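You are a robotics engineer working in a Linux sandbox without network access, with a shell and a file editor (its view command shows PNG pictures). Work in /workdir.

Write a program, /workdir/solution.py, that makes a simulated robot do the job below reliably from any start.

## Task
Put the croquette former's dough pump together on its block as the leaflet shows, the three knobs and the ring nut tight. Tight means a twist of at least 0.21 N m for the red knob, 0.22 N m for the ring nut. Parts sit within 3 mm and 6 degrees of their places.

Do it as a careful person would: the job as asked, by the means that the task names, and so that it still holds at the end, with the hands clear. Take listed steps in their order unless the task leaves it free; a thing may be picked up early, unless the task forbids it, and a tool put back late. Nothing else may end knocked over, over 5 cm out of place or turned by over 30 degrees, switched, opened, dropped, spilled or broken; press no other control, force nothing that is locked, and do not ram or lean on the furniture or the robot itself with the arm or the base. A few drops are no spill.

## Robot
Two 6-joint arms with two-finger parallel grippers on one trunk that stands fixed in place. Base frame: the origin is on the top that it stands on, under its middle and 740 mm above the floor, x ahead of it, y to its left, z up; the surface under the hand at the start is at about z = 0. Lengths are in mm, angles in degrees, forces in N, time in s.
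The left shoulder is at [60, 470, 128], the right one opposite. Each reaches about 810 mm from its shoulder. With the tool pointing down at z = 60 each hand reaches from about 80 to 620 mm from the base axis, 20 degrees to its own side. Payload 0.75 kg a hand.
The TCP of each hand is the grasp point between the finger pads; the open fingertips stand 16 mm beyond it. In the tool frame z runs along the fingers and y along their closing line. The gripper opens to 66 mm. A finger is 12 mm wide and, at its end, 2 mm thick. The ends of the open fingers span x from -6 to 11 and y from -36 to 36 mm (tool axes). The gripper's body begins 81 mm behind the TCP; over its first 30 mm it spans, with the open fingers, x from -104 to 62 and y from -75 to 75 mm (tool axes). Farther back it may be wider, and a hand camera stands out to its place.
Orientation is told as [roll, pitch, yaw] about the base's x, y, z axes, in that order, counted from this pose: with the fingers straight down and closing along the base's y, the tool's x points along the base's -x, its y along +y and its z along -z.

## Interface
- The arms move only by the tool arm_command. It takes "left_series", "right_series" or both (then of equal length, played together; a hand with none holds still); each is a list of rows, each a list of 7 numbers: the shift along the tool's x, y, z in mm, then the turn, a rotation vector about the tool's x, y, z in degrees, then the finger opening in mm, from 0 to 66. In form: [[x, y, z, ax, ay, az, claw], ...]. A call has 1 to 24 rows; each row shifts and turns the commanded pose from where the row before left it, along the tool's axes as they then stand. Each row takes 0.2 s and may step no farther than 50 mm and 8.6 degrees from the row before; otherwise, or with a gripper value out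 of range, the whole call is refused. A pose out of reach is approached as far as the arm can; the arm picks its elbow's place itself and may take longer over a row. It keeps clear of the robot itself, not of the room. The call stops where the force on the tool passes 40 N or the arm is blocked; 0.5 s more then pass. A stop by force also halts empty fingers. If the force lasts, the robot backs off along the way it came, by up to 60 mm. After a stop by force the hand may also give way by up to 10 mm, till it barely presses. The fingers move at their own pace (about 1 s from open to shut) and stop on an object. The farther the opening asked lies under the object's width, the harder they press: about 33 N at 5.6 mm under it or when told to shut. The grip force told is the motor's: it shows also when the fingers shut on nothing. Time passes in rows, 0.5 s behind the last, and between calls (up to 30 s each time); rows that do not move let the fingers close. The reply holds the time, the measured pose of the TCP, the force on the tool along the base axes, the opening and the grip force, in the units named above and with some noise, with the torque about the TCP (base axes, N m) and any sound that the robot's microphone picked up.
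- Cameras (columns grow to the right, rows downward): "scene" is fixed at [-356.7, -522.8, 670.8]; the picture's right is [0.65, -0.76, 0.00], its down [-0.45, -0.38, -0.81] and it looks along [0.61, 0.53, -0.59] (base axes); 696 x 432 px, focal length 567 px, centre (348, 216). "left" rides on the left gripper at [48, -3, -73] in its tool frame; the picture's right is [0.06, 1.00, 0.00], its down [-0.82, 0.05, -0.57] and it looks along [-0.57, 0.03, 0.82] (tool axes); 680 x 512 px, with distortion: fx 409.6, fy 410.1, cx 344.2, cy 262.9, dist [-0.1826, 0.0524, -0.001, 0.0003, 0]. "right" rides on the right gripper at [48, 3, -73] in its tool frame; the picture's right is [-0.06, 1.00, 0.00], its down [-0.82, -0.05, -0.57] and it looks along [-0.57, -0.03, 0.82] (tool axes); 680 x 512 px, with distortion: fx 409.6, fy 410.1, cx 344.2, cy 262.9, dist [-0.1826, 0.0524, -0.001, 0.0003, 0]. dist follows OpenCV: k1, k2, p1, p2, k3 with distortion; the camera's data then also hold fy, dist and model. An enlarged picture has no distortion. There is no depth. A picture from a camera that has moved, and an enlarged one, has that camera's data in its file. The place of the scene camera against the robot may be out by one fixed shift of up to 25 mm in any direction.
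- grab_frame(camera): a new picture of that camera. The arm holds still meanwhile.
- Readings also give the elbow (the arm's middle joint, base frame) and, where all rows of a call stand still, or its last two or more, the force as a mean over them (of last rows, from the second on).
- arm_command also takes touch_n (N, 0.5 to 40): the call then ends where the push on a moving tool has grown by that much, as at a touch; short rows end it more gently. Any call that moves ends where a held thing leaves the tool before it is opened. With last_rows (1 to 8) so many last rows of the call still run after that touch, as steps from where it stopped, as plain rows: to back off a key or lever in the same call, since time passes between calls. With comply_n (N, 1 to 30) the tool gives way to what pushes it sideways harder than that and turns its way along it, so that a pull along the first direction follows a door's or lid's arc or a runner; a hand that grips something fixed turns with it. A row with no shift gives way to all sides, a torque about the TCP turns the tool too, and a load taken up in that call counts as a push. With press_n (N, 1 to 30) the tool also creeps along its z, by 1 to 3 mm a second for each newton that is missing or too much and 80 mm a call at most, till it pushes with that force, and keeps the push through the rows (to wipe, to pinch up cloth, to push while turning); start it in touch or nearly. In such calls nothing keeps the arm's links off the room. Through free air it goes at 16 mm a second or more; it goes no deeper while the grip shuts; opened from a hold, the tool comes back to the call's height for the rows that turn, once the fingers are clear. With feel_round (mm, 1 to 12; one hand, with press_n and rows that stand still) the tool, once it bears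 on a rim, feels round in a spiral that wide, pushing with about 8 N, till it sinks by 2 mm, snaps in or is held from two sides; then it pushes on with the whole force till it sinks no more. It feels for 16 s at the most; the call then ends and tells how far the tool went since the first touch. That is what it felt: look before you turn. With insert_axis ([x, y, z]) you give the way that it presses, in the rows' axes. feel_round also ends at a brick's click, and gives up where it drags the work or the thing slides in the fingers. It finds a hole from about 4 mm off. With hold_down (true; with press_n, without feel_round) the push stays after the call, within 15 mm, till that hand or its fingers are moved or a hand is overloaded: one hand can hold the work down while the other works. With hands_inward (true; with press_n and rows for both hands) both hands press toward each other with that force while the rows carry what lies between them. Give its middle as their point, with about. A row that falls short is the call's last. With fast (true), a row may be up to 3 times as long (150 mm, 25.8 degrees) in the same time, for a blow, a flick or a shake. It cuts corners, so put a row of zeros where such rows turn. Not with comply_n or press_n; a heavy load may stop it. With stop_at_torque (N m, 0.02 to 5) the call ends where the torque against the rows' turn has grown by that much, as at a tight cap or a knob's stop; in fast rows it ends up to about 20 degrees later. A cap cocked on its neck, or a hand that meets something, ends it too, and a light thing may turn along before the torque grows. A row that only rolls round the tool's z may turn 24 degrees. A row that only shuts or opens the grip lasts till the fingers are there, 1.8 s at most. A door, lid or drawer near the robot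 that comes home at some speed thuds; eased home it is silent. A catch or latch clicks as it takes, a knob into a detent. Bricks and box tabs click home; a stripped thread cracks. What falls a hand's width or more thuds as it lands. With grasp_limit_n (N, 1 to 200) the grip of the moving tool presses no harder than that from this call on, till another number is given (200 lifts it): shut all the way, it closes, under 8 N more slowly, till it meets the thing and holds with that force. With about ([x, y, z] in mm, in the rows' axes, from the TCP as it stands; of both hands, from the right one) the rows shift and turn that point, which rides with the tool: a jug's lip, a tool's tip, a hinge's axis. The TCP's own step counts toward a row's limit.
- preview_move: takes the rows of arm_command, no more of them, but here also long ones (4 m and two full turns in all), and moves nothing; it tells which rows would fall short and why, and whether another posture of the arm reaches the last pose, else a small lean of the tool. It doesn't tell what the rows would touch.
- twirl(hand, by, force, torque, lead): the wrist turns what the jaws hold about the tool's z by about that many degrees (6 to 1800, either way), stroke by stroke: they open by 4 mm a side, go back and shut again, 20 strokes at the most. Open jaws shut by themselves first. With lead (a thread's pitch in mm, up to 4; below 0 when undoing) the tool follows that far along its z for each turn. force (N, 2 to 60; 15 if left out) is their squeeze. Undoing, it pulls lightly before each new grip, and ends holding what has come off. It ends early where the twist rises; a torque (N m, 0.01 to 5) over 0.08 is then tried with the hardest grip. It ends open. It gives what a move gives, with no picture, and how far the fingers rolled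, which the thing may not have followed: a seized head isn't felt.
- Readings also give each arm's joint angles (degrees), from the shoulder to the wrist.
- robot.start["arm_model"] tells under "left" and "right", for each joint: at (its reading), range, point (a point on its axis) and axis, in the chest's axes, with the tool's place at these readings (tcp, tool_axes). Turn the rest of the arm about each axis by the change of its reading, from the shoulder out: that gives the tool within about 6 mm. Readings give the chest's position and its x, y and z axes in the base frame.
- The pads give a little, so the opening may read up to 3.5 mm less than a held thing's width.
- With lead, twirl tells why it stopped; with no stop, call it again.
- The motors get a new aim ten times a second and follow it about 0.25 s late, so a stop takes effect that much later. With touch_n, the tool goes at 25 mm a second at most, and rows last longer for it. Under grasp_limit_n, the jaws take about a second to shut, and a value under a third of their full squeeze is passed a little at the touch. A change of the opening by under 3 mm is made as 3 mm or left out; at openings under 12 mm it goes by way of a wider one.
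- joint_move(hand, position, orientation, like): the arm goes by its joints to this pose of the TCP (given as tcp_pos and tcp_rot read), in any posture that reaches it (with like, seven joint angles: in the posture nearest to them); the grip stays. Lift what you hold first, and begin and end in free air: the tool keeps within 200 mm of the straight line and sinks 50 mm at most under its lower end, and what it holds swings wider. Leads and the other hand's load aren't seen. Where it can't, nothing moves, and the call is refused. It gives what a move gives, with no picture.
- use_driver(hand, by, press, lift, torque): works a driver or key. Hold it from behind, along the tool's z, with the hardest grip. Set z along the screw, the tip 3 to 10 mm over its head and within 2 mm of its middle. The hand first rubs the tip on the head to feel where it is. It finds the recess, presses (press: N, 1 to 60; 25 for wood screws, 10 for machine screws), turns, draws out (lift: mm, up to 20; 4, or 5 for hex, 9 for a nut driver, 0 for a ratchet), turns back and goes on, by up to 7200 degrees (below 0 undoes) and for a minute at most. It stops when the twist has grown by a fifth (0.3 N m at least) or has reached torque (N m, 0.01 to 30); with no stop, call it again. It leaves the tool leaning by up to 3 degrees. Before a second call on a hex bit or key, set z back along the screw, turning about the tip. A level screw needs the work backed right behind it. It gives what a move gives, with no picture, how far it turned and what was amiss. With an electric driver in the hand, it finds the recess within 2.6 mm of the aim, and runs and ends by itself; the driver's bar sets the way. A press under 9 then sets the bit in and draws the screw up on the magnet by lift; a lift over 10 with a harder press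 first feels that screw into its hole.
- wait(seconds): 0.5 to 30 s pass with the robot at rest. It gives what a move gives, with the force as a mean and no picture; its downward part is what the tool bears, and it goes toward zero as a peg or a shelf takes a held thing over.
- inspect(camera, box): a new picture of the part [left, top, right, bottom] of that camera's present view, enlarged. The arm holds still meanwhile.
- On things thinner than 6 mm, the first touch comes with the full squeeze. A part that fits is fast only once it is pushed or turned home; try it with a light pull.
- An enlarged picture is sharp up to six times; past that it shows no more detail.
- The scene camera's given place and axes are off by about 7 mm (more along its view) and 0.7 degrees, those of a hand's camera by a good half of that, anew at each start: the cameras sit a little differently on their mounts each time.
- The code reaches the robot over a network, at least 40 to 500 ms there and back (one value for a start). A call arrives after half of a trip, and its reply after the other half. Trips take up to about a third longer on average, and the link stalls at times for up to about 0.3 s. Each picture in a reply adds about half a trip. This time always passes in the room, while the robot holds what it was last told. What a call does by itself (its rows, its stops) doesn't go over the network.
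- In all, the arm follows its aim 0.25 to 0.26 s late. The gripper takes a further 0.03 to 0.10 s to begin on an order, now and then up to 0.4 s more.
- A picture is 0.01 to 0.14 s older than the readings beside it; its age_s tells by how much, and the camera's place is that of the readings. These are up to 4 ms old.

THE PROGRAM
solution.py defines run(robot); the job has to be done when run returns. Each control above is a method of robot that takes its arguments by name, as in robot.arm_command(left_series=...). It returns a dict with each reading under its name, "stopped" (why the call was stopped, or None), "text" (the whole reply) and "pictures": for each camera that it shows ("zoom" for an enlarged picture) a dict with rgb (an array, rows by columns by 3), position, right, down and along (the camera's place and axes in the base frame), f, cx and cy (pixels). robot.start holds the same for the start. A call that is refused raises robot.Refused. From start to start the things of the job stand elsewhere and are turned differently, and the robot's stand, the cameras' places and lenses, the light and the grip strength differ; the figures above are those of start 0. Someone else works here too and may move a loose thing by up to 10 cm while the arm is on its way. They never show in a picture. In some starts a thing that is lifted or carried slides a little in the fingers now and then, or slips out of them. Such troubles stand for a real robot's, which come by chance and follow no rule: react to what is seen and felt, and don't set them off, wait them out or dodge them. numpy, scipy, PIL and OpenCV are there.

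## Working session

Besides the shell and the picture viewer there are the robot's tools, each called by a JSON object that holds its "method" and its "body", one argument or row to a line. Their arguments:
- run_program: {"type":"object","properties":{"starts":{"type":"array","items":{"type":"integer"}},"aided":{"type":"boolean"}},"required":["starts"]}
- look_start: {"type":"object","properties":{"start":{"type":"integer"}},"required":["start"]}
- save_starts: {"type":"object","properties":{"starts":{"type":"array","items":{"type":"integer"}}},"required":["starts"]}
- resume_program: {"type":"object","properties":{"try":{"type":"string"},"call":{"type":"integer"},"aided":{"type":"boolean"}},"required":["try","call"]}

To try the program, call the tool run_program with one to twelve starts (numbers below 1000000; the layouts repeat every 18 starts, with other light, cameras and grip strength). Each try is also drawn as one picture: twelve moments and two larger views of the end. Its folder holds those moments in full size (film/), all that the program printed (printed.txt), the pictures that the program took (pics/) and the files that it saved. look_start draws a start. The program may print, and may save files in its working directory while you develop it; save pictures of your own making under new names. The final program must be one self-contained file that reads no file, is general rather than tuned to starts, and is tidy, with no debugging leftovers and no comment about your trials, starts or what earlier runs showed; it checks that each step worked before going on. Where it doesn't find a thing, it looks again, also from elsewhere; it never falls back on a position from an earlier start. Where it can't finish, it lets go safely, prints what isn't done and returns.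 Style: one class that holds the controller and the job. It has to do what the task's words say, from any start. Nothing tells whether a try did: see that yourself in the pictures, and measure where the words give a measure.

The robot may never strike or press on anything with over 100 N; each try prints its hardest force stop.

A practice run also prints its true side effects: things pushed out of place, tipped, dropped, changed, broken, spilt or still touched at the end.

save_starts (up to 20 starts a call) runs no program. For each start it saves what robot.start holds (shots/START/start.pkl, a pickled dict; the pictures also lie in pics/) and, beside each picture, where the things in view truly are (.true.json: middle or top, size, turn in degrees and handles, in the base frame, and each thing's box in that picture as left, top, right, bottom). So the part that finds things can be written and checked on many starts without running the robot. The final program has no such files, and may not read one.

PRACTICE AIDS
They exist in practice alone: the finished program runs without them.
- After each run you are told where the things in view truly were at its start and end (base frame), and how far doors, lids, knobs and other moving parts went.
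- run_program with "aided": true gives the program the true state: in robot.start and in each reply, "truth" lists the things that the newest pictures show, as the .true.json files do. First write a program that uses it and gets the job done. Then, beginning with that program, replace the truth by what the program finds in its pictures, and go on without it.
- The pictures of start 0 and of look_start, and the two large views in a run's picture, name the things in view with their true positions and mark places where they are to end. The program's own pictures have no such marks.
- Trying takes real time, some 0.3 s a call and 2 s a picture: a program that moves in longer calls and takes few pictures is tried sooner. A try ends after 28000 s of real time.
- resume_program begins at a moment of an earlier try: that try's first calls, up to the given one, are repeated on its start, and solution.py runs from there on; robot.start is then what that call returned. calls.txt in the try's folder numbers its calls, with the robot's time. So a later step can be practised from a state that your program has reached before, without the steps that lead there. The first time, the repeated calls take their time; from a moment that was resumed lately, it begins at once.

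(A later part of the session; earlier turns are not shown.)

```bash
cd /workdir; sed -n '/STATE 77/,/^\[109/p' runs/015_start2/out.txt | grep -v "preview\|picture" | cut -c1-220; echo; sed -n '/on thread/,$p' runs/015_start3/out.txt | grep " roll " | cut -c1-170 | head -64
```

```text
[77 166s] STATE 77 on thread
[78 169s] roll 120 did 120.2 q6 -123.3 shift [-0.41 -0.4  -0.71] M [-0.06, -0.16, 0.07] F [-3.5, 4.9, 4.1] w 29.2 32.9  
[79 170s] fingers 40 40.3 0.2 
[80 173s] roll -240 did -239.1 q6 115.7 shift [  1.14   1.91 -13.63] M [-0.05, 0.0, -0.02] F [-0.2, -1.3, 0.0] w 40.3 0.1  
[81 175s] move left [365.55  -2.31  76.47] err [ 0.91 -0.78 -1.24  0.2   0.    0.18] F [0.0, 0.5, -1.4] w 40.3  
[82 176s] move left [363.68  -0.72  76.89] err [-0.97  0.81 -0.82 -0.06  0.16  0.08] F [4.5, -6.2, 0.1] w 40.3  
[83 178s] move left [364.15  -1.93  77.81] err [-0.49 -0.39  0.09  0.01 -0.12 -0.03] F [-2.2, 2.8, 0.1] w 40.3  
[83 178s] foot  [ 49.56   0.65  52.8    3.84  -6.88 120.11]
[84 178s] seen 0.52 126 [ 50.2    0.97  54.2    2.44  -7.65 119.28]
[84 178s]   truth knob in block [50.13 -0.25 65.  ] [53.0, 76.0] yaw 150.0 tilt 0 est-true [-0.23 -0.08  0.62] est tilt 6.7
[85 180s] fingers 0 29.9 9.5 
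[86 183s] roll 240 did 239.2 q6 -123.5 shift [ 0.89  0.43 -0.61] M [-0.11, -0.05, 0.01] F [-4.4, 7.0, 0.5] w 29.9 9.5  
[87 185s] fingers 40 40.0 0.0 
[88 188s] roll -240 did -239.1 q6 114.9 shift [-0.   -1.92 -5.43] M [0.05, 0.05, 0.0] F [2.5, -4.0, 0.2] w 40.0 0.1  
[89 189s] move left [365.37  -1.61  75.47] err [ 0.73 -0.07 -1.42  0.04  0.27 -0.25] F [4.8, -6.9, 0.0] w 40.0  
[90 191s] fingers 0 29.9 10.4 
[91 194s] roll 240 did 239.2 q6 -124.7 shift [-0.81 -0.71  1.02] M [0.12, 0.0, 0.08] F [3.2, -8.4, 0.5] w 29.9 10.0  
[92 197s] fingers 40 40.0 0.0 
[93 200s] roll -240 did -239.2 q6 114.2 shift [0.51 0.2  2.53] M [-0.04, -0.03, -0.04] F [-0.6, 1.5, -0.7] w 40.0 0.0  
[94 201s] move left [365.28  -1.62  78.54] err [ 0.63 -0.08  2.48 -0.32  0.01  0.14] F [4.9, -5.7, 0.5] w 40.0  
[95 202s] move left [363.15  -1.94  72.09] err [-1.49 -0.41 -3.97  0.11 -0.03  0.15] F [-2.4, 3.4, 0.4] w 40.0  
[96 204s] move left [365.47  -1.71  77.81] err [ 0.82 -0.18  1.75 -0.02 -0.07  0.15] F [-4.3, 7.3, -1.5] w 40.0  
[97 205s] move left [364.75  -2.12  77.79] err [ 0.11 -0.58  1.74  0.05  0.   -0.45] F [-0.9, 0.5, -0.8] w 40.0  
[98 207s] fingers 0 29.9 10.2 
[99 210s] roll 240 did 239.4 q6 -125.4 shift [ 1.64  1.19 -0.54] M [-0.03, -0.08, 0.1] F [2.0, -1.7, -6.7] w 29.9 9.3  
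[100 212s] fingers 40 40.0 0.1 
[101 215s] roll -240 did -239.2 q6 113.4 shift [-1.53 -1.8   5.04] M [0.05, -0.02, -0.03] F [1.6, -2.3, 0.1] w 40.0 0.0  
[102 217s] move left [364.99   0.39  72.74] err [ 0.35  1.92 -2.48  0.32  0.25  0.2 ] F [-1.8, 4.4, -0.1] w 40.0  
[103 218s] move left [366.09  -1.42  75.32] err [ 1.44  0.12  0.1  -0.2  -0.   -0.12] F [-3.7, 5.7, 0.0] w 40.0  
[104 219s] move left [362.57  -0.74  74.19] err [-2.08  0.8  -1.03  0.07  0.06 -0.11] F [4.2, -7.8, 0.1] w 40.0  
[105 220s] move left [364.55  -2.83  75.94] err [-0.09 -1.3   0.72 -0.16 -0.27  0.07] F [-3.2, 5.7, -0.6] w 40.0  
[105 220s] foot  [ 50.05  -0.34  50.92   3.51  -6.65 117.61]
[106 220s] seen 0.52 128 [ 50.51   0.32  51.75   2.43  -7.81 117.57]
[106 220s]   truth knob in block [50.13 -0.25 62.  ] [51.0, 74.0] yaw 149.0 tilt 0 est-true [ 0.05 -0.76  1.17] est tilt 6.8
[107 223s] fingers 0 29.9 9.8 
[108 227s] roll 240 did 239.4 q6 -125.9 shift [-0.3   0.4  -1.42] M [0.07, -0.03, 0.07] F [-0.8, 0.4, 2.2] w 29.9 10.2  
[109 228s] fingers 40 40.0 0.1 

[70 145s] roll 120 did 118.7 q6 -119.7 shift [-0.2   0.09 -0.49] M [-0.33, -0.09, 0.05] F [0.8, 2.1, 4.1] w 30.7 27.3  
[72 150s] roll -240 did -239.0 q6 118.7 shift [-0.81 -0.8  -3.71] M [0.05, 0.0, -0.04] F [0.1, -1.3, 0.9] w 40.6 0.1  
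[77 157s] roll 240 did 239.2 q6 -121.1 shift [-0.5 -0.4 -0.5] M [-0.03, 0.08, 0.1] F [1.7, -4.1, -0.4] w 31.0 9.9  
[79 161s] roll -240 did -238.9 q6 117.5 shift [0.7  1.91 0.42] M [-0.01, 0.04, 0.01] F [1.9, -2.1, -0.7] w 40.0 0.1  
[82 167s] roll 240 did 239.3 q6 -121.4 shift [ 0.6   0.31 -0.6 ] M [-0.09, -0.09, 0.04] F [-1.7, 3.7, -0.5] w 31.0 9.6  
[84 171s] roll -240 did -238.8 q6 117.1 shift [-0.5  -1.1   0.89] M [-0.04, -0.02, -0.02] F [-1.3, 3.9, 0.4] w 40.0 0.0  
[89 178s] roll 240 did 239.3 q6 -121.8 shift [ 1.5   0.81 -0.49] M [-0.1, -0.09, 0.04] F [-0.6, 3.1, -0.4] w 31.0 10.3  
[91 183s] roll -240 did -238.7 q6 116.6 shift [-1.1  -1.4  -0.02] M [0.06, -0.01, -0.05] F [-1.4, 2.4, -0.5] w 40.0 0.1  
[96 190s] roll 240 did 239.1 q6 -123.2 shift [-0.4  -0.31 -0.4 ] M [-0.13, 0.02, 0.07] F [2.8, -5.9, -0.1] w 30.7 10.1  
[98 194s] roll -240 did -238.8 q6 115.2 shift [-0.49  1.4   0.31] M [0.04, 0.01, -0.09] F [1.2, -3.6, -0.5] w 39.7 0.1  
[104 204s] roll 240 did 239.2 q6 -123.9 shift [ 0.7  -0.09 -0.31] M [0.01, 0.09, 0.1] F [4.5, -6.7, -0.2] w 30.7 9.6  
[106 209s] roll -240 did -239.2 q6 115.1 shift [-2.59  1.09 -0.19] M [0.01, 0.0, -0.05] F [2.2, -3.8, -0.6] w 39.7 0.1  
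[109 215s] roll 240 did 239.3 q6 -124.3 shift [ 0.1   0.2  -0.69] M [0.02, -0.02, 0.08] F [-2.5, 1.8, 0.1] w 30.7 10.5  
[111 219s] roll -240 did -238.7 q6 113.9 shift [ 0.8 -0.6  0. ] M [0.07, 0.0, -0.02] F [0.5, 1.1, 0.9] w 39.7 0.1  
[115 224s] roll 240 did 239.1 q6 -124.9 shift [ 1.3   0.6  -0.09] M [0.06, -0.05, 0.05] F [5.4, -6.9, -2.2] w 30.7 11.3  
[117 229s] roll -240 did -239.0 q6 113.7 shift [-3.09  0.99  0.1 ] M [-0.02, -0.01, -0.03] F [0.6, -1.1, -1.5] w 39.7 0.1  
[121 236s] roll 240 did 238.9 q6 -125.3 shift [ 0.5   0.11 -0.7 ] M [0.13, 0.07, 0.07] F [-0.4, 2.8, 4.5] w 30.7 10.5  
[123 240s] roll -240 did -238.7 q6 113.1 shift [-0.5  -1.3   0.59] M [-0.03, -0.04, -0.03] F [-0.6, 2.0, -0.9] w 39.7 0.0  
[127 247s] roll 240 did 150.8 q6 -38.2 shift [-0.21 -0.41 -0.41] M [0.03, -0.06, -0.07] F [0.7, 0.7, 1.6] w 29.8 9.9 stopped in row 8 (left hand): the torque grew by the 
[130 250s] roll -60 did -59.5 q6 21.9 shift [-0.5  -0.39  0.19] M [0.04, -0.03, -0.06] F [-0.2, -1.4, -0.3] w 39.7 0.1  
[133 256s] roll 40 did 16.9 q6 5.5 shift [-0.4  0.6  0. ] M [-0.01, 0.11, -0.25] F [1.4, -0.4, 0.4] w 29.1 26.9 stopped in row 10 (left hand): the torque grew by the amou
[134 258s] roll 0.001 did -0.2 q6 5.7 shift [-0. -0.  0.] M [0.03, 0.06, -0.14] F [-0.2, 0.4, 0.2] w 29.1 27.3  
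[136 260s] roll 40 did 3.5 q6 2.2 shift [-0.   0.1  0. ] M [0.07, 0.02, -0.16] F [1.2, -1.5, 1.6] w 29.1 27.6 stopped in row 3 (left hand): the torque grew by the amount 
[137 261s] roll 0.001 did -0.1 q6 2.3 shift [-0. -0.  0.] M [0.09, 0.01, -0.09] F [1.7, -1.4, 1.5] w 29.1 26.5  
[139 262s] roll 3 did 1.7 q6 0.6 shift [-0. -0.  0.] M [0.06, -0.1, 0.32] F [-0.5, 0.7, 0.1] w 29.1 26.7  
[140 264s] roll 3 did 2.8 q6 -2.2 shift [ 0.  0. -0.] M [0.05, -0.05, 0.39] F [-0.4, -1.2, 0.6] w 29.1 26.8  
[141 265s] roll 3 did 3.1 q6 -5.4 shift [ 0.1  0.  -0. ] M [0.1, -0.28, 0.43] F [-1.1, -0.4, 0.6] w 29.1 27.4  
[142 266s] roll 3 did 2.8 q6 -8.1 shift [-0.    0.   -0.01] M [0.11, -0.1, 0.48] F [-0.3, 0.1, 0.4] w 29.4 26.8  
[143 268s] roll 3 did 3.3 q6 -11.4 shift [-0.    0.   -0.01] M [0.13, -0.3, 0.5] F [-0.3, -1.0, -0.6] w 29.4 26.8  
[145 270s] roll 3 did 2.3 q6 -13.7 shift [ 0.1 -0.2 -0. ] M [0.03, 0.29, 0.55] F [0.8, -2.7, 2.0] w 29.4 27.0  
[146 271s] roll 3 did 3.0 q6 -16.7 shift [ 0.1  0.1 -0.1] M [0.15, -0.18, 0.6] F [-0.1, -1.0, 4.5] w 29.4 26.4  
[147 272s] roll 3 did 3.1 q6 -19.8 shift [-0.2   0.4  -0.09] M [0.09, -0.18, 0.54] F [-2.4, -0.5, 2.7] w 29.8 26.9  
[148 274s] roll 3 did 3.2 q6 -23.0 shift [-0.   0.6  0.2] M [0.06, 0.27, 0.47] F [-0.3, -0.4, -0.2] w 30.1 26.9  
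[149 275s] roll 3 did 2.8 q6 -25.9 shift [ 0.1   1.   -0.19] M [0.0, 0.14, 0.48] F [-2.4, 3.1, 1.6] w 30.1 27.5  
[151 277s] roll 3 did 3.9 q6 -29.8 shift [0.1  0.71 0.1 ] M [0.03, -0.17, 0.31] F [-0.7, 2.7, 2.6] w 30.1 26.7  
[152 278s] roll 3 did 2.4 q6 -32.1 shift [ 0.3   0.7  -0.09] M [0.08, 0.13, 0.39] F [-1.5, 2.2, 2.4] w 30.1 26.8  
[153 279s] roll 3 did 3.2 q6 -35.3 shift [ 0.3   0.61 -0.1 ] M [0.03, -0.17, 0.36] F [-3.3, 4.9, -0.4] w 29.8 27.6  
[154 281s] roll 3 did 2.5 q6 -37.8 shift [0.3  0.6  0.01] M [-0.01, -0.12, 0.41] F [-3.7, 6.3, 1.7] w 29.8 26.9  
[155 282s] roll 3 did 3.4 q6 -41.2 shift [ 0.29  0.51 -0.01] M [0.16, -0.03, 0.45] F [-2.8, 6.0, 5.5] w 29.8 27.2  
[157 284s] roll 3 did 2.6 q6 -43.8 shift [0.5  0.5  0.11] M [0.15, 0.1, 0.61] F [-2.2, 4.4, 4.6] w 29.4 27.3  
[158 285s] roll 3 did 2.8 q6 -46.6 shift [ 0.3 -0.   0. ] M [0.21, 0.27, 0.65] F [-1.5, 3.3, 5.0] w 29.4 27.4  
[159 286s] roll 3 did 3.1 q6 -49.7 shift [ 0.2 -0.1  0.1] M [0.11, -0.08, 0.66] F [-2.3, 4.9, 4.8] w 29.4 26.6  
[160 288s] roll 3 did 3.5 q6 -53.2 shift [ 0.8   0.61 -0.  ] M [-0.04, -0.06, 0.39] F [-2.4, 6.3, 0.7] w 29.1 26.7  
[161 289s] roll 3 did 3.9 q6 -57.2 shift [ 1.    0.41 -0.3 ] M [0.06, -0.09, 0.08] F [-1.5, 5.3, 2.4] w 28.2 26.9  
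[184 325s] roll 120 did 119.1 q6 -112.1 shift [-0.3  0.1 -0.5] M [-0.15, 0.13, 0.05] F [-1.8, 1.6, 8.1] w 30.4 27.1  
[186 329s] roll -240 did -238.9 q6 126.4 shift [ 0.69  0.3  -3.6 ] M [-0.04, 0.03, -0.04] F [0.0, 1.6, 1.2] w 40.3 0.0  
[190 337s] roll 240 did 239.3 q6 -112.3 shift [2.4  1.52 0.01] M [0.03, 0.0, 0.02] F [0.6, -0.6, -3.2] w 30.7 10.1  
[192 341s] roll -240 did -238.9 q6 126.0 shift [-0.1 -0.4  0.5] M [0.0, 0.0, -0.01] F [0.6, -0.9, -1.2] w 39.7 0.1  
[196 352s] roll 240 did 239.2 q6 -113.6 shift [-1.6  -1.2  -0.41] M [-0.2, 0.0, 0.09] F [0.3, -1.9, 1.4] w 30.7 9.9  
[198 356s] roll -240 did -238.6 q6 124.6 shift [-0.7   1.1  -0.09] M [0.08, 0.01, -0.07] F [0.2, -1.1, 0.5] w 39.7 0.0  
[201 363s] roll 240 did 239.5 q6 -115.1 shift [ 1.4   0.71 -0.3 ] M [0.0, 0.08, 0.05] F [-1.2, 1.2, -0.6] w 30.7 9.9  
[203 367s] roll -240 did -238.9 q6 123.4 shift [ 0.3 -0.6  0.3] M [0.04, 0.01, -0.04] F [-0.2, -1.5, -0.3] w 39.7 0.1  
[207 375s] roll 240 did 239.7 q6 -115.9 shift [ 0.2  0.2 -0.7] M [-0.23, -0.04, 0.03] F [1.6, -1.6, 0.6] w 31.0 10.4  
[209 379s] roll -240 did -239.2 q6 123.0 shift [-1.6   0.09 -0.9 ] M [-0.04, -0.06, -0.04] F [-0.7, 1.8, 0.2] w 40.0 0.1  
[212 386s] roll 240 did 239.4 q6 -116.9 shift [ 0.2  0.1 -0.1] M [-0.08, 0.0, 0.07] F [-1.6, 1.3, -2.6] w 31.0 10.0  
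[214 390s] roll -240 did -239.0 q6 121.4 shift [0.3  0.4  0.91] M [0.01, -0.04, -0.03] F [-0.8, -0.6, -2.1] w 40.0 0.0  
[219 402s] roll 240 did 239.7 q6 -117.9 shift [ 0.09 -0.09 -0.21] M [-0.04, 0.02, 0.06] F [1.7, -7.8, -0.6] w 31.0 9.8  
[221 406s] roll -240 did -239.2 q6 121.0 shift [0.62 2.   0.53] M [-0.05, -0.07, -0.04] F [0.9, -1.7, -0.5] w 40.0 0.1  
[225 414s] roll 240 did 239.5 q6 -118.4 shift [ 1.4   0.61 -0.8 ] M [-0.08, -0.01, 0.05] F [-0.5, 1.7, 0.4] w 31.0 10.0  
[227 418s] roll -240 did -238.6 q6 120.0 shift [-0.4 -0.4  0.2] M [0.05, 0.01, -0.04] F [1.0, -1.6, -0.4] w 40.0 0.1  
[230 425s] roll 240 did 239.5 q6 -119.2 shift [ 0.1 -0.   0. ] M [-0.07, -0.01, 0.03] F [2.2, -3.1, -2.2] w 31.0 9.9  
[232 429s] roll -240 did -238.9 q6 119.4 shift [-1.4   0.3   0.19] M [0.03, 0.02, -0.02] F [0.3, -1.2, 0.2] w 40.0 0.0  
[235 436s] roll 240 did 151.7 q6 -32.9 shift [-0.21 -0.4  -0.21] M [0.02, 0.02, -0.22] F [0.2, 1.4, 0.5] w 29.8 10.4 stopped in row 14 (left hand): the torque grew by the
[238 438s] roll -60 did -59.7 q6 27.5 shift [-0.5  0.5 -0. ] M [-0.03, 0.0, -0.04] F [1.1, 0.6, 0.9] w 39.7 0.0  
```

```bash
cd /workdir && ls src dev runs && wc -l src/* dev/*.py && cat dev/mk.sh && cat src/00_head* src/10_geom* src/20_shapes* src/30_models*
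```

```text
dev:
a1.py
a2.py
ba0.py
ba1.pkl
ba1.py
base.py
c1.py
c2.py
c3.py
cams0.pkl
col.py
common.py
d1.py
dbg.py
e1.py
e2.py
e3.py
e4.py
f1.py
fake.py
fake2.py
hooks.py
j1.py
j2.py
j3.py
kin.py
lib.py
mk.sh
montage.py
p1.py
p2.py
r1.py
r2.py
r3.py
r4.py
r5.py
rect.py
s1.py
show.py
showv.py
t1.py
vis0.py

runs:
002_start0
003_start0
004_start0
004_start3
005_start3
006_start1
006_start2
006_start4
006_start5
007_start0
008_start0
009_start1
009_start2
010_start2
011_start2
012_start3
012_start4
012_start5
013_start2
014_start1
014_start2
014_start4
014_start5
015_start2
015_start3

src:
00_head.py
10_geom.py
20_shapes.py
30_models.py
40_vision.py
45_find.py
50_kin.py
55_misc.py
60_arm.py
65_plan.py
70_hand.py
    16 src/00_head.py
    59 src/10_geom.py
    97 src/20_shapes.py
   109 src/30_models.py
   143 src/40_vision.py
    89 src/45_find.py
   153 src/50_kin.py
    10 src/55_misc.py
   190 src/60_arm.py
   176 src/65_plan.py
    92 src/70_hand.py
    20 dev/a1.py
    20 dev/a2.py
    35 dev/ba0.py
    69 dev/ba1.py
    40 dev/base.py
    14 dev/c1.py
    28 dev/c2.py
    39 dev/c3.py
    31 dev/col.py
    22 dev/common.py
    25 dev/d1.py
    27 dev/dbg.py
    16 dev/e1.py
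    28 dev/e2.py
    25 dev/e3.py
    84 dev/e4.py
    11 dev/f1.py
    23 dev/fake.py
    17 dev/fake2.py
    62 dev/hooks.py
    13 dev/j1.py
    19 dev/j2.py
    24 dev/j3.py
    33 dev/kin.py
  1223 dev/lib.py
    12 dev/montage.py
    70 dev/p1.py
    27 dev/p2.py
    17 dev/r1.py
    19 dev/r2.py
    17 dev/r3.py
    23 dev/r4.py
    37 dev/r5.py
    19 dev/rect.py
    42 dev/s1.py
     3 dev/show.py
     8 dev/showv.py
    13 dev/t1.py
    45 dev/vis0.py
  3434 total
#!/bin/bash
cd /workdir; cat src/[0-9]*.py dev/hooks.py dev/dbg.py > dev/lib.py
if [ -n "$1" ]; then cat src/[0-9]*.py dev/hooks.py "$@" > solution.py; python3 -m py_compile solution.py; fi
"""Puts the croquette former's dough pump together with two arms and their hand cameras.

Lengths are in mm and angles in degrees. A pose is a 4 x 4 matrix. The motors' readings are
only roughly where the hands are, so each arm is calibrated against the pump block, and every
grasp and insertion is aimed by fitting edge models of the parts to a fresh picture.
"""
from functools import lru_cache
from itertools import product
from types import SimpleNamespace

import cv2
import numpy as np
from numpy.linalg import inv, norm
from scipy.optimize import least_squares
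from scipy.spatial.transform import Rotation


# ---------------------------------------------------------------- poses

FINGERS_DOWN = np.diag([-1.0, 1.0, -1.0])


def pose(position=(0, 0, 0), rotation=np.eye(3)):
    matrix = np.eye(4)
    matrix[:3, :3], matrix[:3, 3] = rotation, position
    return matrix


def turn(vector):
    """The rotation matrix of a rotation vector."""
    return cv2.Rodrigues(np.radians(np.asarray(vector, float)))[0]


def turn_of(rotation):
    """The rotation vector of a rotation matrix."""
    return Rotation.from_matrix(rotation[:3, :3]).as_rotvec(degrees=True)


def upright(position, yaw=0.0):
    return pose(position, turn((0, 0, yaw)))


def hand_pose(position, yaw, pitch=0.0):
    """A tool pose with the fingers down; the hand camera looks toward the yaw."""
    return pose(position, turn((0, 0, yaw)) @ turn((0, pitch, 0)) @ FINGERS_DOWN)


def yaw_of(frame):
    return np.degrees(np.arctan2(-frame[0, 1], frame[1, 1]))


def tilt_of(frame):
    return np.degrees(np.arccos(min(1.0, abs(frame[2, 2]))))


def wrap(angle, period=360.0):
    return (angle + period / 2) % period - period / 2


def apply(frame, points):
    return np.asarray(points, float) @ frame[:3, :3].T + frame[:3, 3]


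def nudged(frame, step):
    """The frame shifted by step[:3] and turned about its origin by step[3:], in outer axes."""
    return pose(frame[:3, 3] + step[:3], turn(step[3:]) @ frame[:3, :3])


def step_between(start, end):
    return np.r_[end[:3, 3] - start[:3, 3], turn_of(end[:3, :3] @ start[:3, :3].T)]


def lifted(frame, height):
    return pose(frame[:3, 3] + (0, 0, height), frame[:3, :3])


# ---------------------------------------------------------------- shapes

CELL = 0.25


def circle(radius, centre=(0, 0), corners=48):
    angle = np.arange(corners) * 2 * np.pi / corners
    return np.c_[np.cos(angle), np.sin(angle)] * radius + centre


def lobed(radius, depth, lobes):
    points = circle(1.0, corners=12 * lobes)
    return points * (radius + depth * np.cos(np.arange(12 * lobes) * np.pi / 6))[:, None]


def rectangle(x0, x1, y0, y1):
    return np.array([(x0, y0), (x1, y0), (x1, y1), (x0, y1)], float)


def hull(*outlines):
    return cv2.convexHull(np.vstack(outlines).astype(np.float32))[:, 0].astype(float)


def ring(outline, z):
    return np.c_[outline, np.full(len(outline), float(z))]


def prism(outline, *heights):
    return [ring(outline, z) for z in heights]


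def lathe(*profile, centre=(0, 0)):
    return [ring(circle(radius, centre), z) for radius, z in profile]


def along_lines(starts, ends, spacing):
    """Evenly spaced points on a chain of straight lines, each with the line's direction."""
    lengths = norm(ends - starts, axis=1) + 1e-9
    reached = np.cumsum(lengths)
    count = max(2, int(round(reached[-1] / spacing)))
    at = (np.arange(count) + 0.5) * reached[-1] / count
    line = np.searchsorted(reached, at)
    direction = (ends - starts)[line] / lengths[line, None]
    return np.c_[ends[line] - direction * (reached[line] - at)[:, None], direction]


def solid(bodies, holes=(), extras=(), spacing=1.5, plain=()):
    """An edge model from stacks of rings: bodies, holes cut in them, extras set on top.

    The rings of a stack rise; its rims are edges, apart from those listed in plain.
    """
    stacks = [*bodies, *holes, *extras]
    corners = np.vstack([r for stack in stacks for r in stack])
    origin = corners[:, :2].min(0) - 2
    relief = np.zeros(((corners[:, :2].max(0) + 2 - origin) / CELL).astype(int), np.float32)
    for group, is_hole in ((bodies, False), (holes, True), (extras, False)):
        for stack in group:
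            layer = np.full_like(relief, 1e3 if is_hole else 0)
            levels = [low + (high - low) * part for low, high in zip(stack, stack[1:])
                      for part in np.linspace(0, 1, 9)]
            for level in levels[::-1] if is_hole else levels:
                cells = np.round((level[:, 1::-1] - origin[::-1]) / CELL * 16).astype(np.int32)
                cv2.fillPoly(layer, [cells], float(level[0, 2]), shift=4)
            relief = np.minimum(relief, layer) if is_hole else np.maximum(relief, layer)
    rims = np.vstack([along_lines(r, np.roll(r, -1, 0), spacing) for stack in stacks
                      for r in stack if not any(r is other for other in plain)])
    shape = SimpleNamespace(origin=origin, spacing=spacing, corners=corners, height=corners[:, 2].max(),
                            relief=cv2.erode(relief, np.ones((3, 3), np.uint8)),
                            walls=[w for stack in (*bodies, *extras) for w in zip(stack, stack[1:])])
    across = np.c_[rims[:, 4], -rims[:, 3], np.zeros(len(rims))]
    sides = [relief_at(shape, rims[:, :3] + side * across) for side in (-0.8, 0.8)]
    shape.rims = rims[np.abs(sides[0] - sides[1]) > 0.2]
    return shape


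def relief_at(shape, points):
    cell = np.round((points[..., :2] - shape.origin) / CELL).astype(int)
    cell = np.clip(cell, 0, np.array(shape.relief.shape) - 1)
    return shape.relief[cell[..., 0], cell[..., 1]]


def edges_seen(shape, eye):
    """The rims and outlines of a shape that an eye in its frame sees: points and directions."""
    edges = [shape.rims]
    for low, high in shape.walls:
        normal = np.cross(np.roll(low, -1, 0) - low, high - low)
        facing = np.einsum('ij,ij->i', normal, eye - low) > 0
        if high[0, 2] - low[0, 2] > 2 * shape.spacing:
            edges += [along_lines(low[i:i + 1], high[i:i + 1], shape.spacing)
                      for i in np.flatnonzero(facing != np.roll(facing, 1))]
    edges = np.vstack(edges)
    ray = eye - edges[:, :3]
    ray /= norm(ray, axis=1)[:, None]
    path = edges[:, None, :3] + ray[:, None] * np.arange(1.0, 1.6 * shape.height + 2, 0.7)[:, None]
    return edges[(relief_at(shape, path) <= np.maximum(path[..., 2], 0)).all(1)]


# ---------------------------------------------------------------- the pump, in its block's frame

BORES = np.array([(0, -20.5), (0, 20.5)])
STUDS = np.array([(50.0, 0.0), (-48.0, 68.0), (-48.0, -68.0)])
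INLET, OUTLET = np.array([-48.0, 0.0]), np.array([38.0, -75.0])
POCKET_Z, BLOCK_Z, STUD_Z, OUTLET_Z = 20.0, 38.0, 55.0, 64.0
PUMP_OUTLINE = hull(*(circle(17, stud) for stud in STUDS), [(-74.1, 0), (21.5, 49.4), (21.5, -49.4)])
HOLDER_HOLES = np.array([(-30.0, 0.0), (30.0, 0.0)])


def block_shape():
    plate = prism(rectangle(-83.7, 75.9, -104.7, 104.7), 0, 3.2)
    body = prism(PUMP_OUTLINE, 3.2, BLOCK_Z)
    lug = prism(hull(circle(21, OUTLET), [(0, -55.6), (34, -31)]), 3.2, BLOCK_Z)
    pockets = [prism(circle(25.8, bore), POCKET_Z, BLOCK_Z) for bore in BORES]
    pockets.append(prism(rectangle(-54.2, 32, -6.15, 6.15), POCKET_Z, BLOCK_Z))
    bores = [prism(circle(5.25, bore), 4, POCKET_Z) for bore in BORES]
    studs = [lathe((4, BLOCK_Z), (4, STUD_Z - 1), (3, STUD_Z), centre=stud) for stud in STUDS]
    outlet = lathe((18.65, BLOCK_Z), (18.65, OUTLET_Z), centre=OUTLET)
    mouth = lathe((13.4, OUTLET_Z - 18), (13.4, OUTLET_Z - 1), (14.4, OUTLET_Z), centre=OUTLET)
    plain = [stack[0] for stack in (plate, body, lug, mouth, *pockets, *bores, *studs)]
    return solid([plate, body, lug, outlet], [*pockets, *bores, mouth], studs, 2.0,
                 plain + [mouth[1], *(stud[1] for stud in studs)])


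def holder_shape():
    return solid([prism(rectangle(-55, 55, -22.5, 22.5), 0, 20)], spacing=2.0)


def shaft_shape(sunk):
    foot = [(5, sunk)] if sunk else [(3.7, 0), (5, 1.3)]
    return solid([lathe(*foot, (5, 45.7), (3.7, 47))], spacing=0.7)


def gear_shape():
    def teeth(shrink):
        flank = [(14.45, 3.6 - shrink), (19.7, 3.2 - shrink), (24.25 - shrink, 1.35 - shrink / 2)]
        tooth = np.array([*((x, -y) for x, y in flank), *flank[::-1], (13.75, 5.7)])
        return np.vstack([tooth @ turn((0, 0, 45 * k))[:2, :2].T for k in range(8)])

    wheel = [ring(teeth(0), 0), ring(teeth(0), 16), ring(teeth(1), 17.5)]
    return solid([wheel, lathe((11, 17.5), (11, 32))], [lathe((5.4, 0), (5.4, 31), (6.4, 32))], spacing=1.0)


def cover_shape():
    holes = [*(circle(11.8, bore) for bore in BORES), *(circle(4.7, stud) for stud in STUDS)]
    holes = [prism(hole - INLET, 0, 8) for hole in holes] + [lathe((11.9, 0), (11.9, 34))]
    return solid([prism(PUMP_OUTLINE - INLET, 0, 8), lathe((13.9, 8), (13.9, 34))], holes, spacing=2.0,
                 plain=[hole[0] for hole in holes])


def knob_shape():
    head = [ring(lobed(radius, 1.1, 6), z) for radius, z in ((14.75, 10.5), (14.75, 21.3), (13.4, 23))]
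    return solid([lathe((8, 0), (8, 10.5)), head], spacing=1.0)


def tube_shape():
    return solid([lathe((12.9, 0), (12.9, 5)), lathe((4.95, 5), (4.95, 46.6), (3.7, 48))],
                 [lathe((3.3, 5), (3.3, 48))], spacing=1.0)


def seal_shape():
    return solid([lathe((12.4, 0), (12.4, 5))], [lathe((5.85, 0), (5.85, 4), (6.65, 5))], spacing=0.8)


def nozzle_shape():
    return solid([lathe((12.8, 0), (12.8, 6)), lathe((18.1, 6), (18.1, 9)),
                  lathe((12.1, 9), (12.1, 25.8), (9.6, 36))], [lathe((7, 0), (7, 36))], spacing=1.0)


def nut_shape():
    return solid([lathe((23.7, 0), (23.7, 15), (22.7, 16))], [lathe((13, 0), (13, 16))], spacing=1.2)


def leaflet_face(across, height):
    """Points on the leaning leaflet, in a frame at the middle of its foot with x away from the reader."""
    across, height = np.broadcast_arrays(across, height)
    return np.stack([0.5 * height, across, height], -1).reshape(-1, 3)


def part_kind(name, shape, colour, count=1, period=0, width=0.0, tips=0.0, contact=0.0, squeeze=200,
              pitch=0.0, showing=None):
    """What there is to know of a kind of part.

    It looks the same after a turn by period. The fingers take it where it is width wide, with their
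    tips that high over its foot and contact of their length on it. pitch is its thread's.
    """
    return SimpleNamespace(name=name, shape=shape, colour=colour, count=count, period=period, width=width,
                           tips=tips, contact=contact, squeeze=squeeze, pitch=pitch, showing=showing or shape,
                           off_centre=0.0 if pitch else 2.5, radius=norm(shape.corners[:, :2], axis=1).max())


BLOCK = block_shape()
HOLDER = part_kind('shaft block', holder_shape(), 'warm', period=180)
SHAFT = part_kind('shaft', shaft_shape(0), 'white', 2, width=10, tips=27, contact=18, showing=shaft_shape(16))
GEAR = part_kind('gear', gear_shape(), 'white', 2, period=45, width=22, tips=20, contact=12)
COVER = part_kind('cover', cover_shape(), None, period=360, width=28, tips=12, contact=20)
KNOB = part_kind('knob', knob_shape(), 'red', 3, period=60, width=30, tips=8, contact=16, pitch=1.25)
TUBE = part_kind('filling tube', tube_shape(), 'warm', width=10, tips=27, contact=18)
SEAL = part_kind('seal', seal_shape(), 'blue', width=25, tips=0.5, contact=4, squeeze=6)
NOZZLE = part_kind('nozzle', nozzle_shape(), 'white', width=24, tips=12, contact=14)
NUT = part_kind('ring nut', nut_shape(), 'warm', width=48, tips=3, contact=12, pitch=2.0)
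ON_TABLE = (HOLDER, GEAR, COVER, KNOB, TUBE, SEAL, NOZZLE, NUT)

# The leaflet's steps: the part, where it goes, the height of its foot there and where it first meets the pump.
STEPS = ((SHAFT, BORES, 4.0, POCKET_Z), (GEAR, BORES, POCKET_Z, 51.0), (COVER, [INLET], BLOCK_Z, STUD_Z),
         (KNOB, STUDS, 46.0, STUD_Z), (TUBE, [OUTLET], 46.0, OUTLET_Z), (SEAL, [OUTLET], 51.0, 94.0),
         (NOZZLE, [OUTLET], 58.0, 94.0), (NUT, [OUTLET], 55.0, 94.0))
```

```bash
cd /workdir && cat src/40_vision* src/45_find*
```

```text
# ---------------------------------------------------------------- pictures

def project(view, points):
    """Pixels of points in the frame that view.camera is given in; far off if out of sight."""
    local = (points - view.camera[:3, 3]) @ view.camera[:3, :3]
    depth = np.maximum(local[..., 2], 1e-3)
    x, y = local[..., 0] / depth, local[..., 1] / depth
    r2 = np.minimum(x * x + y * y, 2.5)
    k1, k2, p1, p2, k3 = view.distortion
    gain = 1 + r2 * (k1 + r2 * (k2 + r2 * k3))
    bent = np.stack([x * gain + 2 * p1 * x * y + p2 * (r2 + 2 * x * x),
                     y * gain + 2 * p2 * x * y + p1 * (r2 + 2 * y * y)], -1)
    return np.clip(bent * view.focal + view.centre, -3000, 3000)


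def on_level(view, pixels, z):
    """Where the sight lines through pixels meet the level at height z."""
    flat = (np.asarray(pixels, float).reshape(-1, 1, 2) - view.centre) / view.focal
    flat = cv2.undistortPoints(flat, np.eye(3), view.distortion)[:, 0]
    ray = np.c_[flat, np.ones(len(flat))] @ view.camera[:3, :3].T
    eye = view.camera[:3, 3]
    return eye + ray * ((z - eye[2]) / np.minimum(ray[:, 2:], -1e-3))


def sample(image, pixels):
    """Image values at a two-dimensional array of pixels; zero outside the picture."""
    pixels = pixels.astype(np.float32)
    return cv2.remap(image, pixels[..., 0], pixels[..., 1], cv2.INTER_LINEAR)


def edge_pixels(view, shape, frame, free):
    """The shape's edges that show in the free part of the picture, with pixels and normals."""
    edges = edges_seen(shape, apply(inv(frame), view.camera[:3, 3]))
    pixels = project(view, apply(frame, edges[:, :3]))
    run = project(view, apply(frame, edges[:, :3] + edges[:, 3:])) - pixels
    length = norm(run, axis=1)
    keep = (sample(free, pixels[None])[0] > 0.99) & (length > 0.3 * np.median(length))
    normals = np.c_[-run[keep, 1], run[keep, 0]] / length[keep, None]
    return edges[keep, :3], pixels[keep], normals


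def nearest_edges(view, pixels, normals, reach):
    """How far along each normal a clear edge lies, and its contrast."""
    offsets = np.arange(-reach - 1, reach + 1.01, 0.5)
    line = pixels[:, None] + offsets[:, None] * normals[:, None]
    beside = normals[:, None, ::-1] * (1.5, -1.5)
    profile = sum(sample(view.image, line + side * beside) for side in (-1, 0, 1)) / 3
    slope = norm(profile[:, 2:] - profile[:, :-2], axis=2)
    before, middle, after = slope[:, :-2], slope[:, 1:-1], slope[:, 2:]
    offsets = offsets[2:-2]
    peaks = middle * (middle > before) * (middle >= after)
    best = (np.sqrt(peaks) * np.exp(-(offsets / reach) ** 2)).argmax(1)
    at = np.arange(len(pixels)), best
    bend = np.minimum(before[at] - 2 * middle[at] + after[at], -1e-6)
    return offsets[best] + np.clip(0.25 * (before[at] - after[at]) / bend, -0.5, 0.5), peaks[at]


def fit_shape(view, shape, start, doubt, reaches=(8, 5, 3, 2, 2), free=None, expected=None):
    """Moves a shape from the pose start till its edges lie on the picture's.

    doubt holds how far the pose may be from expected: along and about the outer axes.
    """
    free = view.free if free is None else free
    expected = start if expected is None else expected
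    prior = np.diag(1 / np.asarray(doubt, float) ** 2)
    fit = SimpleNamespace(frame=start, support=0.0, count=0, information=prior)
    for reach in reaches:
        points, pixels, normals = edge_pixels(view, shape, fit.frame, free)
        if len(points) < 12:
            return SimpleNamespace(frame=start, support=0.0, count=0, information=prior)
        offsets, contrast = nearest_edges(view, pixels, normals, reach)
        found = pixels + normals * offsets[:, None]
        trust = np.clip(contrast / view.grain - 1, 0, 3) / 3

        def misfit(frame):
            return np.einsum('ij,ij->i', project(view, apply(frame, points)) - found, normals)

        for _ in range(3):
            error = misfit(fit.frame)
            slopes = np.stack([misfit(nudged(fit.frame, step)) - error for step in 0.01 * np.eye(6)], 1) / 0.01
            weight = trust / (1 + (error / (0.3 * reach)) ** 2) / max(1.0, 0.5 * reach) ** 2
            fit.information = slopes.T @ (slopes * weight[:, None])
            pull = slopes.T @ (weight * error) + prior @ step_between(expected, fit.frame)
            fit.frame = nudged(fit.frame, -np.linalg.solve(fit.information + prior, pull))
        agree = (np.abs(misfit(fit.frame)) < 1.0) & (trust > 0.3)
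        fit.support, fit.count = agree.mean(), int(agree.sum())
    return fit


def edge_field(image, grain, blur):
    """Edge directions as doubled angles, so that light and dark sides count alike."""
    gx, gy = (cv2.Sobel(image, -1, *order, scale=1 / 8) for order in ((1, 0), (0, 1)))
    field = np.dstack([(gx * gx - gy * gy).sum(2), 2 * (gx * gy).sum(2)])
    field /= norm(field, axis=2, keepdims=True) + (2 * grain) ** 2
    return cv2.GaussianBlur(field, (0, 0), blur)


def edge_pattern(pixels, normals, size):
    pattern = np.zeros((*size, 2), np.float32)
    doubled = np.c_[normals[:, 0] ** 2 - normals[:, 1] ** 2, 2 * normals[:, 0] * normals[:, 1]]
    np.add.at(pattern, tuple(np.round(pixels[:, ::-1]).astype(int).T), doubled)
    return pattern


def search_level(view, shape, z, area, yaws, cell=2.0):
    """Likely poses of a shape whose rims at height z lie somewhere in an area of the table."""
    rims = shape.rims[np.abs(shape.rims[:, 2] - z) < 0.1]
    half = int(norm(rims[:, :2], axis=1).max() / cell) + 2
    xs, ys = (np.arange(low - half * cell, high + half * cell, cell) for low, high in area)
    grid = np.dstack([*np.meshgrid(xs, ys), np.full((len(ys), len(xs)), z)])
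    pixels = project(view, grid)
    top = sample(cv2.GaussianBlur(view.image, (0, 0), 0.8), pixels)
    usable = cv2.erode(sample(view.free, pixels), np.ones((5, 5), np.uint8))
    field = edge_field(top, view.grain, 1.2) * usable[..., None]
    found = []
    for yaw in yaws:
        spin = turn((0, 0, yaw))[:2, :2]
        pattern = edge_pattern(rims[:, :2] @ spin.T / cell + half, (rims[:, 4:2:-1] * (1, -1)) @ spin.T,
                               (2 * half + 1,) * 2)
        _, score, _, (column, row) = cv2.minMaxLoc(cv2.matchTemplate(field, pattern, cv2.TM_CCORR))
        found.append((score, upright((xs[column + half], ys[row + half], 0), yaw)))
    return [frame for _, frame in sorted(found, key=lambda entry: -entry[0])]



def seen_from(view, frame):
    """The same view with its camera given in another frame."""
    return SimpleNamespace(**{**vars(view), 'camera': inv(frame) @ view.camera})


def without(free, outlines, margin):
    """The free part of a picture less these outlines and a margin round them."""
    hidden = np.zeros(free.shape, np.uint8)
    for outline in outlines:
        corners = [np.round(outline).astype(np.int32)]
        cv2.polylines(cv2.fillPoly(hidden, corners, 1), corners, True, 1, 2 * margin + 1)
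    return free * (1 - hidden)


def outlines_of(view, shape, frame):
    """Outlines in the picture that together cover a shape."""
    return [hull(project(view, apply(frame, np.vstack(wall)))) for wall in shape.walls]

# ---------------------------------------------------------------- finding things

WORK_AREA = np.array([(0.0, 680.0), (-560.0, 560.0)])
ON_LEVEL = (6, 6, 0.7, 0.2, 0.2, 10)


def area_mask(view, area):
    """The pixels that look at an area of the table."""
    rows, columns = view.free.shape
    spots = on_level(view, np.mgrid[2:columns:4, 2:rows:4].T.reshape(-1, 2), 10.0)[:, :2]
    inside = ((spots > area[:, 0]) & (spots < area[:, 1])).all(1).reshape(rows // 4, -1)
    return cv2.resize(inside.astype(np.float32), (columns, rows), interpolation=cv2.INTER_NEAREST)


def colour_masks(view, table):
    """Which pixels are red, blue, warm or white, judged against the table's own colour."""
    logs = 2 * np.log(view.image + 0.5)
    tones = np.dstack([logs[..., 0] - logs[..., 1], logs[..., 2] - logs[..., 1], logs.max(2)])
    known = tones[table > 0] if table.any() else tones.reshape(-1, 3)
    dull = known[known[:, 2] <= np.percentile(known[:, 2], 70)]
    red, blue, light = np.moveaxis(tones - np.median(dull, axis=0), 2, 0)
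    masks = {'red': (red > 0.6) & (blue > -0.55 * red), 'blue': (blue > 0.3) & (red < -0.05),
             'warm': (blue < -0.27) & (blue < -0.8 * red) & (red > -0.1),
             'white': (light > 0.6) & (np.abs(blue) < 0.3) & (np.abs(red) < 0.25)}
    return {name: mask.astype(np.uint8) for name, mask in masks.items()}


def overlap(first, second):
    """The share that two convex outlines have in common."""
    first, second = np.float32(first), np.float32(second)
    common = cv2.intersectConvexConvex(first, second)[0]
    return common / (cv2.contourArea(first) + cv2.contourArea(second) - common + 1e-6)


def spot_by_colour(view, kind, free, colours):
    """Fits of a kind of part to the patches of its colour; each has a score up to 1."""
    mask = cv2.morphologyEx(colours[kind.colour] * (free > 0), cv2.MORPH_CLOSE, np.ones((3, 3), np.uint8))
    for contour in cv2.findContours(mask, cv2.RETR_EXTERNAL, cv2.CHAIN_APPROX_SIMPLE)[0]:
        patch = hull(contour[:, 0])
        if len(patch) < 5 or cv2.contourArea(np.float32(patch)) < 60:
            continue
        guesses = []
        for yaw in np.arange(0, kind.period or 1, 11.25):
            frame = upright((*on_level(view, middle_of(patch), kind.shape.height / 2)[0, :2], 0), yaw)
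            shown = middle_of(hull(project(view, apply(frame, kind.shape.corners))))
            frame[:2, 3] += np.subtract(*on_level(view, [middle_of(patch), shown], kind.shape.height / 2))[:2]
            guesses.append((overlap(patch, hull(project(view, apply(frame, kind.shape.corners)))), frame))
        best = max(share for share, _ in guesses)
        fits = [fit_shape(view, kind.shape, frame, ON_LEVEL, (5, 3, 2), free)
                for share, frame in guesses if share > max(0.5, best - 0.15)]
        if fits:
            fit = max(fits, key=lambda fit: fit.support)
            fit.score = fit.support * overlap(patch, hull(project(view, apply(fit.frame, kind.shape.corners))))
            yield fit


def middle_of(outline):
    moments = cv2.moments(np.float32(outline))
    return np.array([moments['m10'], moments['m01']]) / (moments['m00'] + 1e-9)


def spot_cover(view, free, area):
    """The clear cover has no colour of its own, so it is found by its outline."""
    view = SimpleNamespace(**{**vars(view), 'free': free})
    for start in search_level(view, COVER.shape, 8.0, area, range(-180, 180, 6), 3.0)[:2]:
        fit = fit_shape(view, COVER.shape, start, ON_LEVEL, (10, 7, 5, 3, 2))
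        fit.score = fit.support * min(1.0, fit.count / 200)
        yield fit


def find_leaflet(views):
    """The frame at the middle of the leaflet's foot: where paper borders on table in the views."""
    across, heights = np.linspace(-200, 200, 17), np.arange(10, 70, 10)[:, None]
    paper = np.r_[leaflet_face(across, 7), leaflet_face([-202, 202], heights)]
    beside = np.r_[leaflet_face(across, 0) - (8, 0, 0), leaflet_face([-218, 218], heights)]
    spots = np.mgrid[440:660:5, -260:300:8, 0:1].reshape(3, -1).T[:, None]
    masks = [cv2.blur(colour_masks(view, area_mask(view, WORK_AREA) * view.free)['white'] * view.free, (5, 5))
             for view in views]
    found = []
    for yaw in np.arange(-18, 19, 2.5):
        spin, score = turn((0, 0, yaw)), 0
        for view, mask in zip(views, masks):
            inner, outer = (project(view, spots + points @ spin.T) for points in (paper, beside))
            score = score + ((sample(mask, inner) - sample(mask, outer)) * sample(view.free, outer)).sum(1)
        found.append((score.max(), upright(spots[score.argmax(), 0], yaw)))
    score, frame = max(found, key=lambda entry: entry[0])
    LOG('leaflet', score, frame[:2, 3], yaw_of(frame))  # dev
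    return frame if score > 8 else None
```

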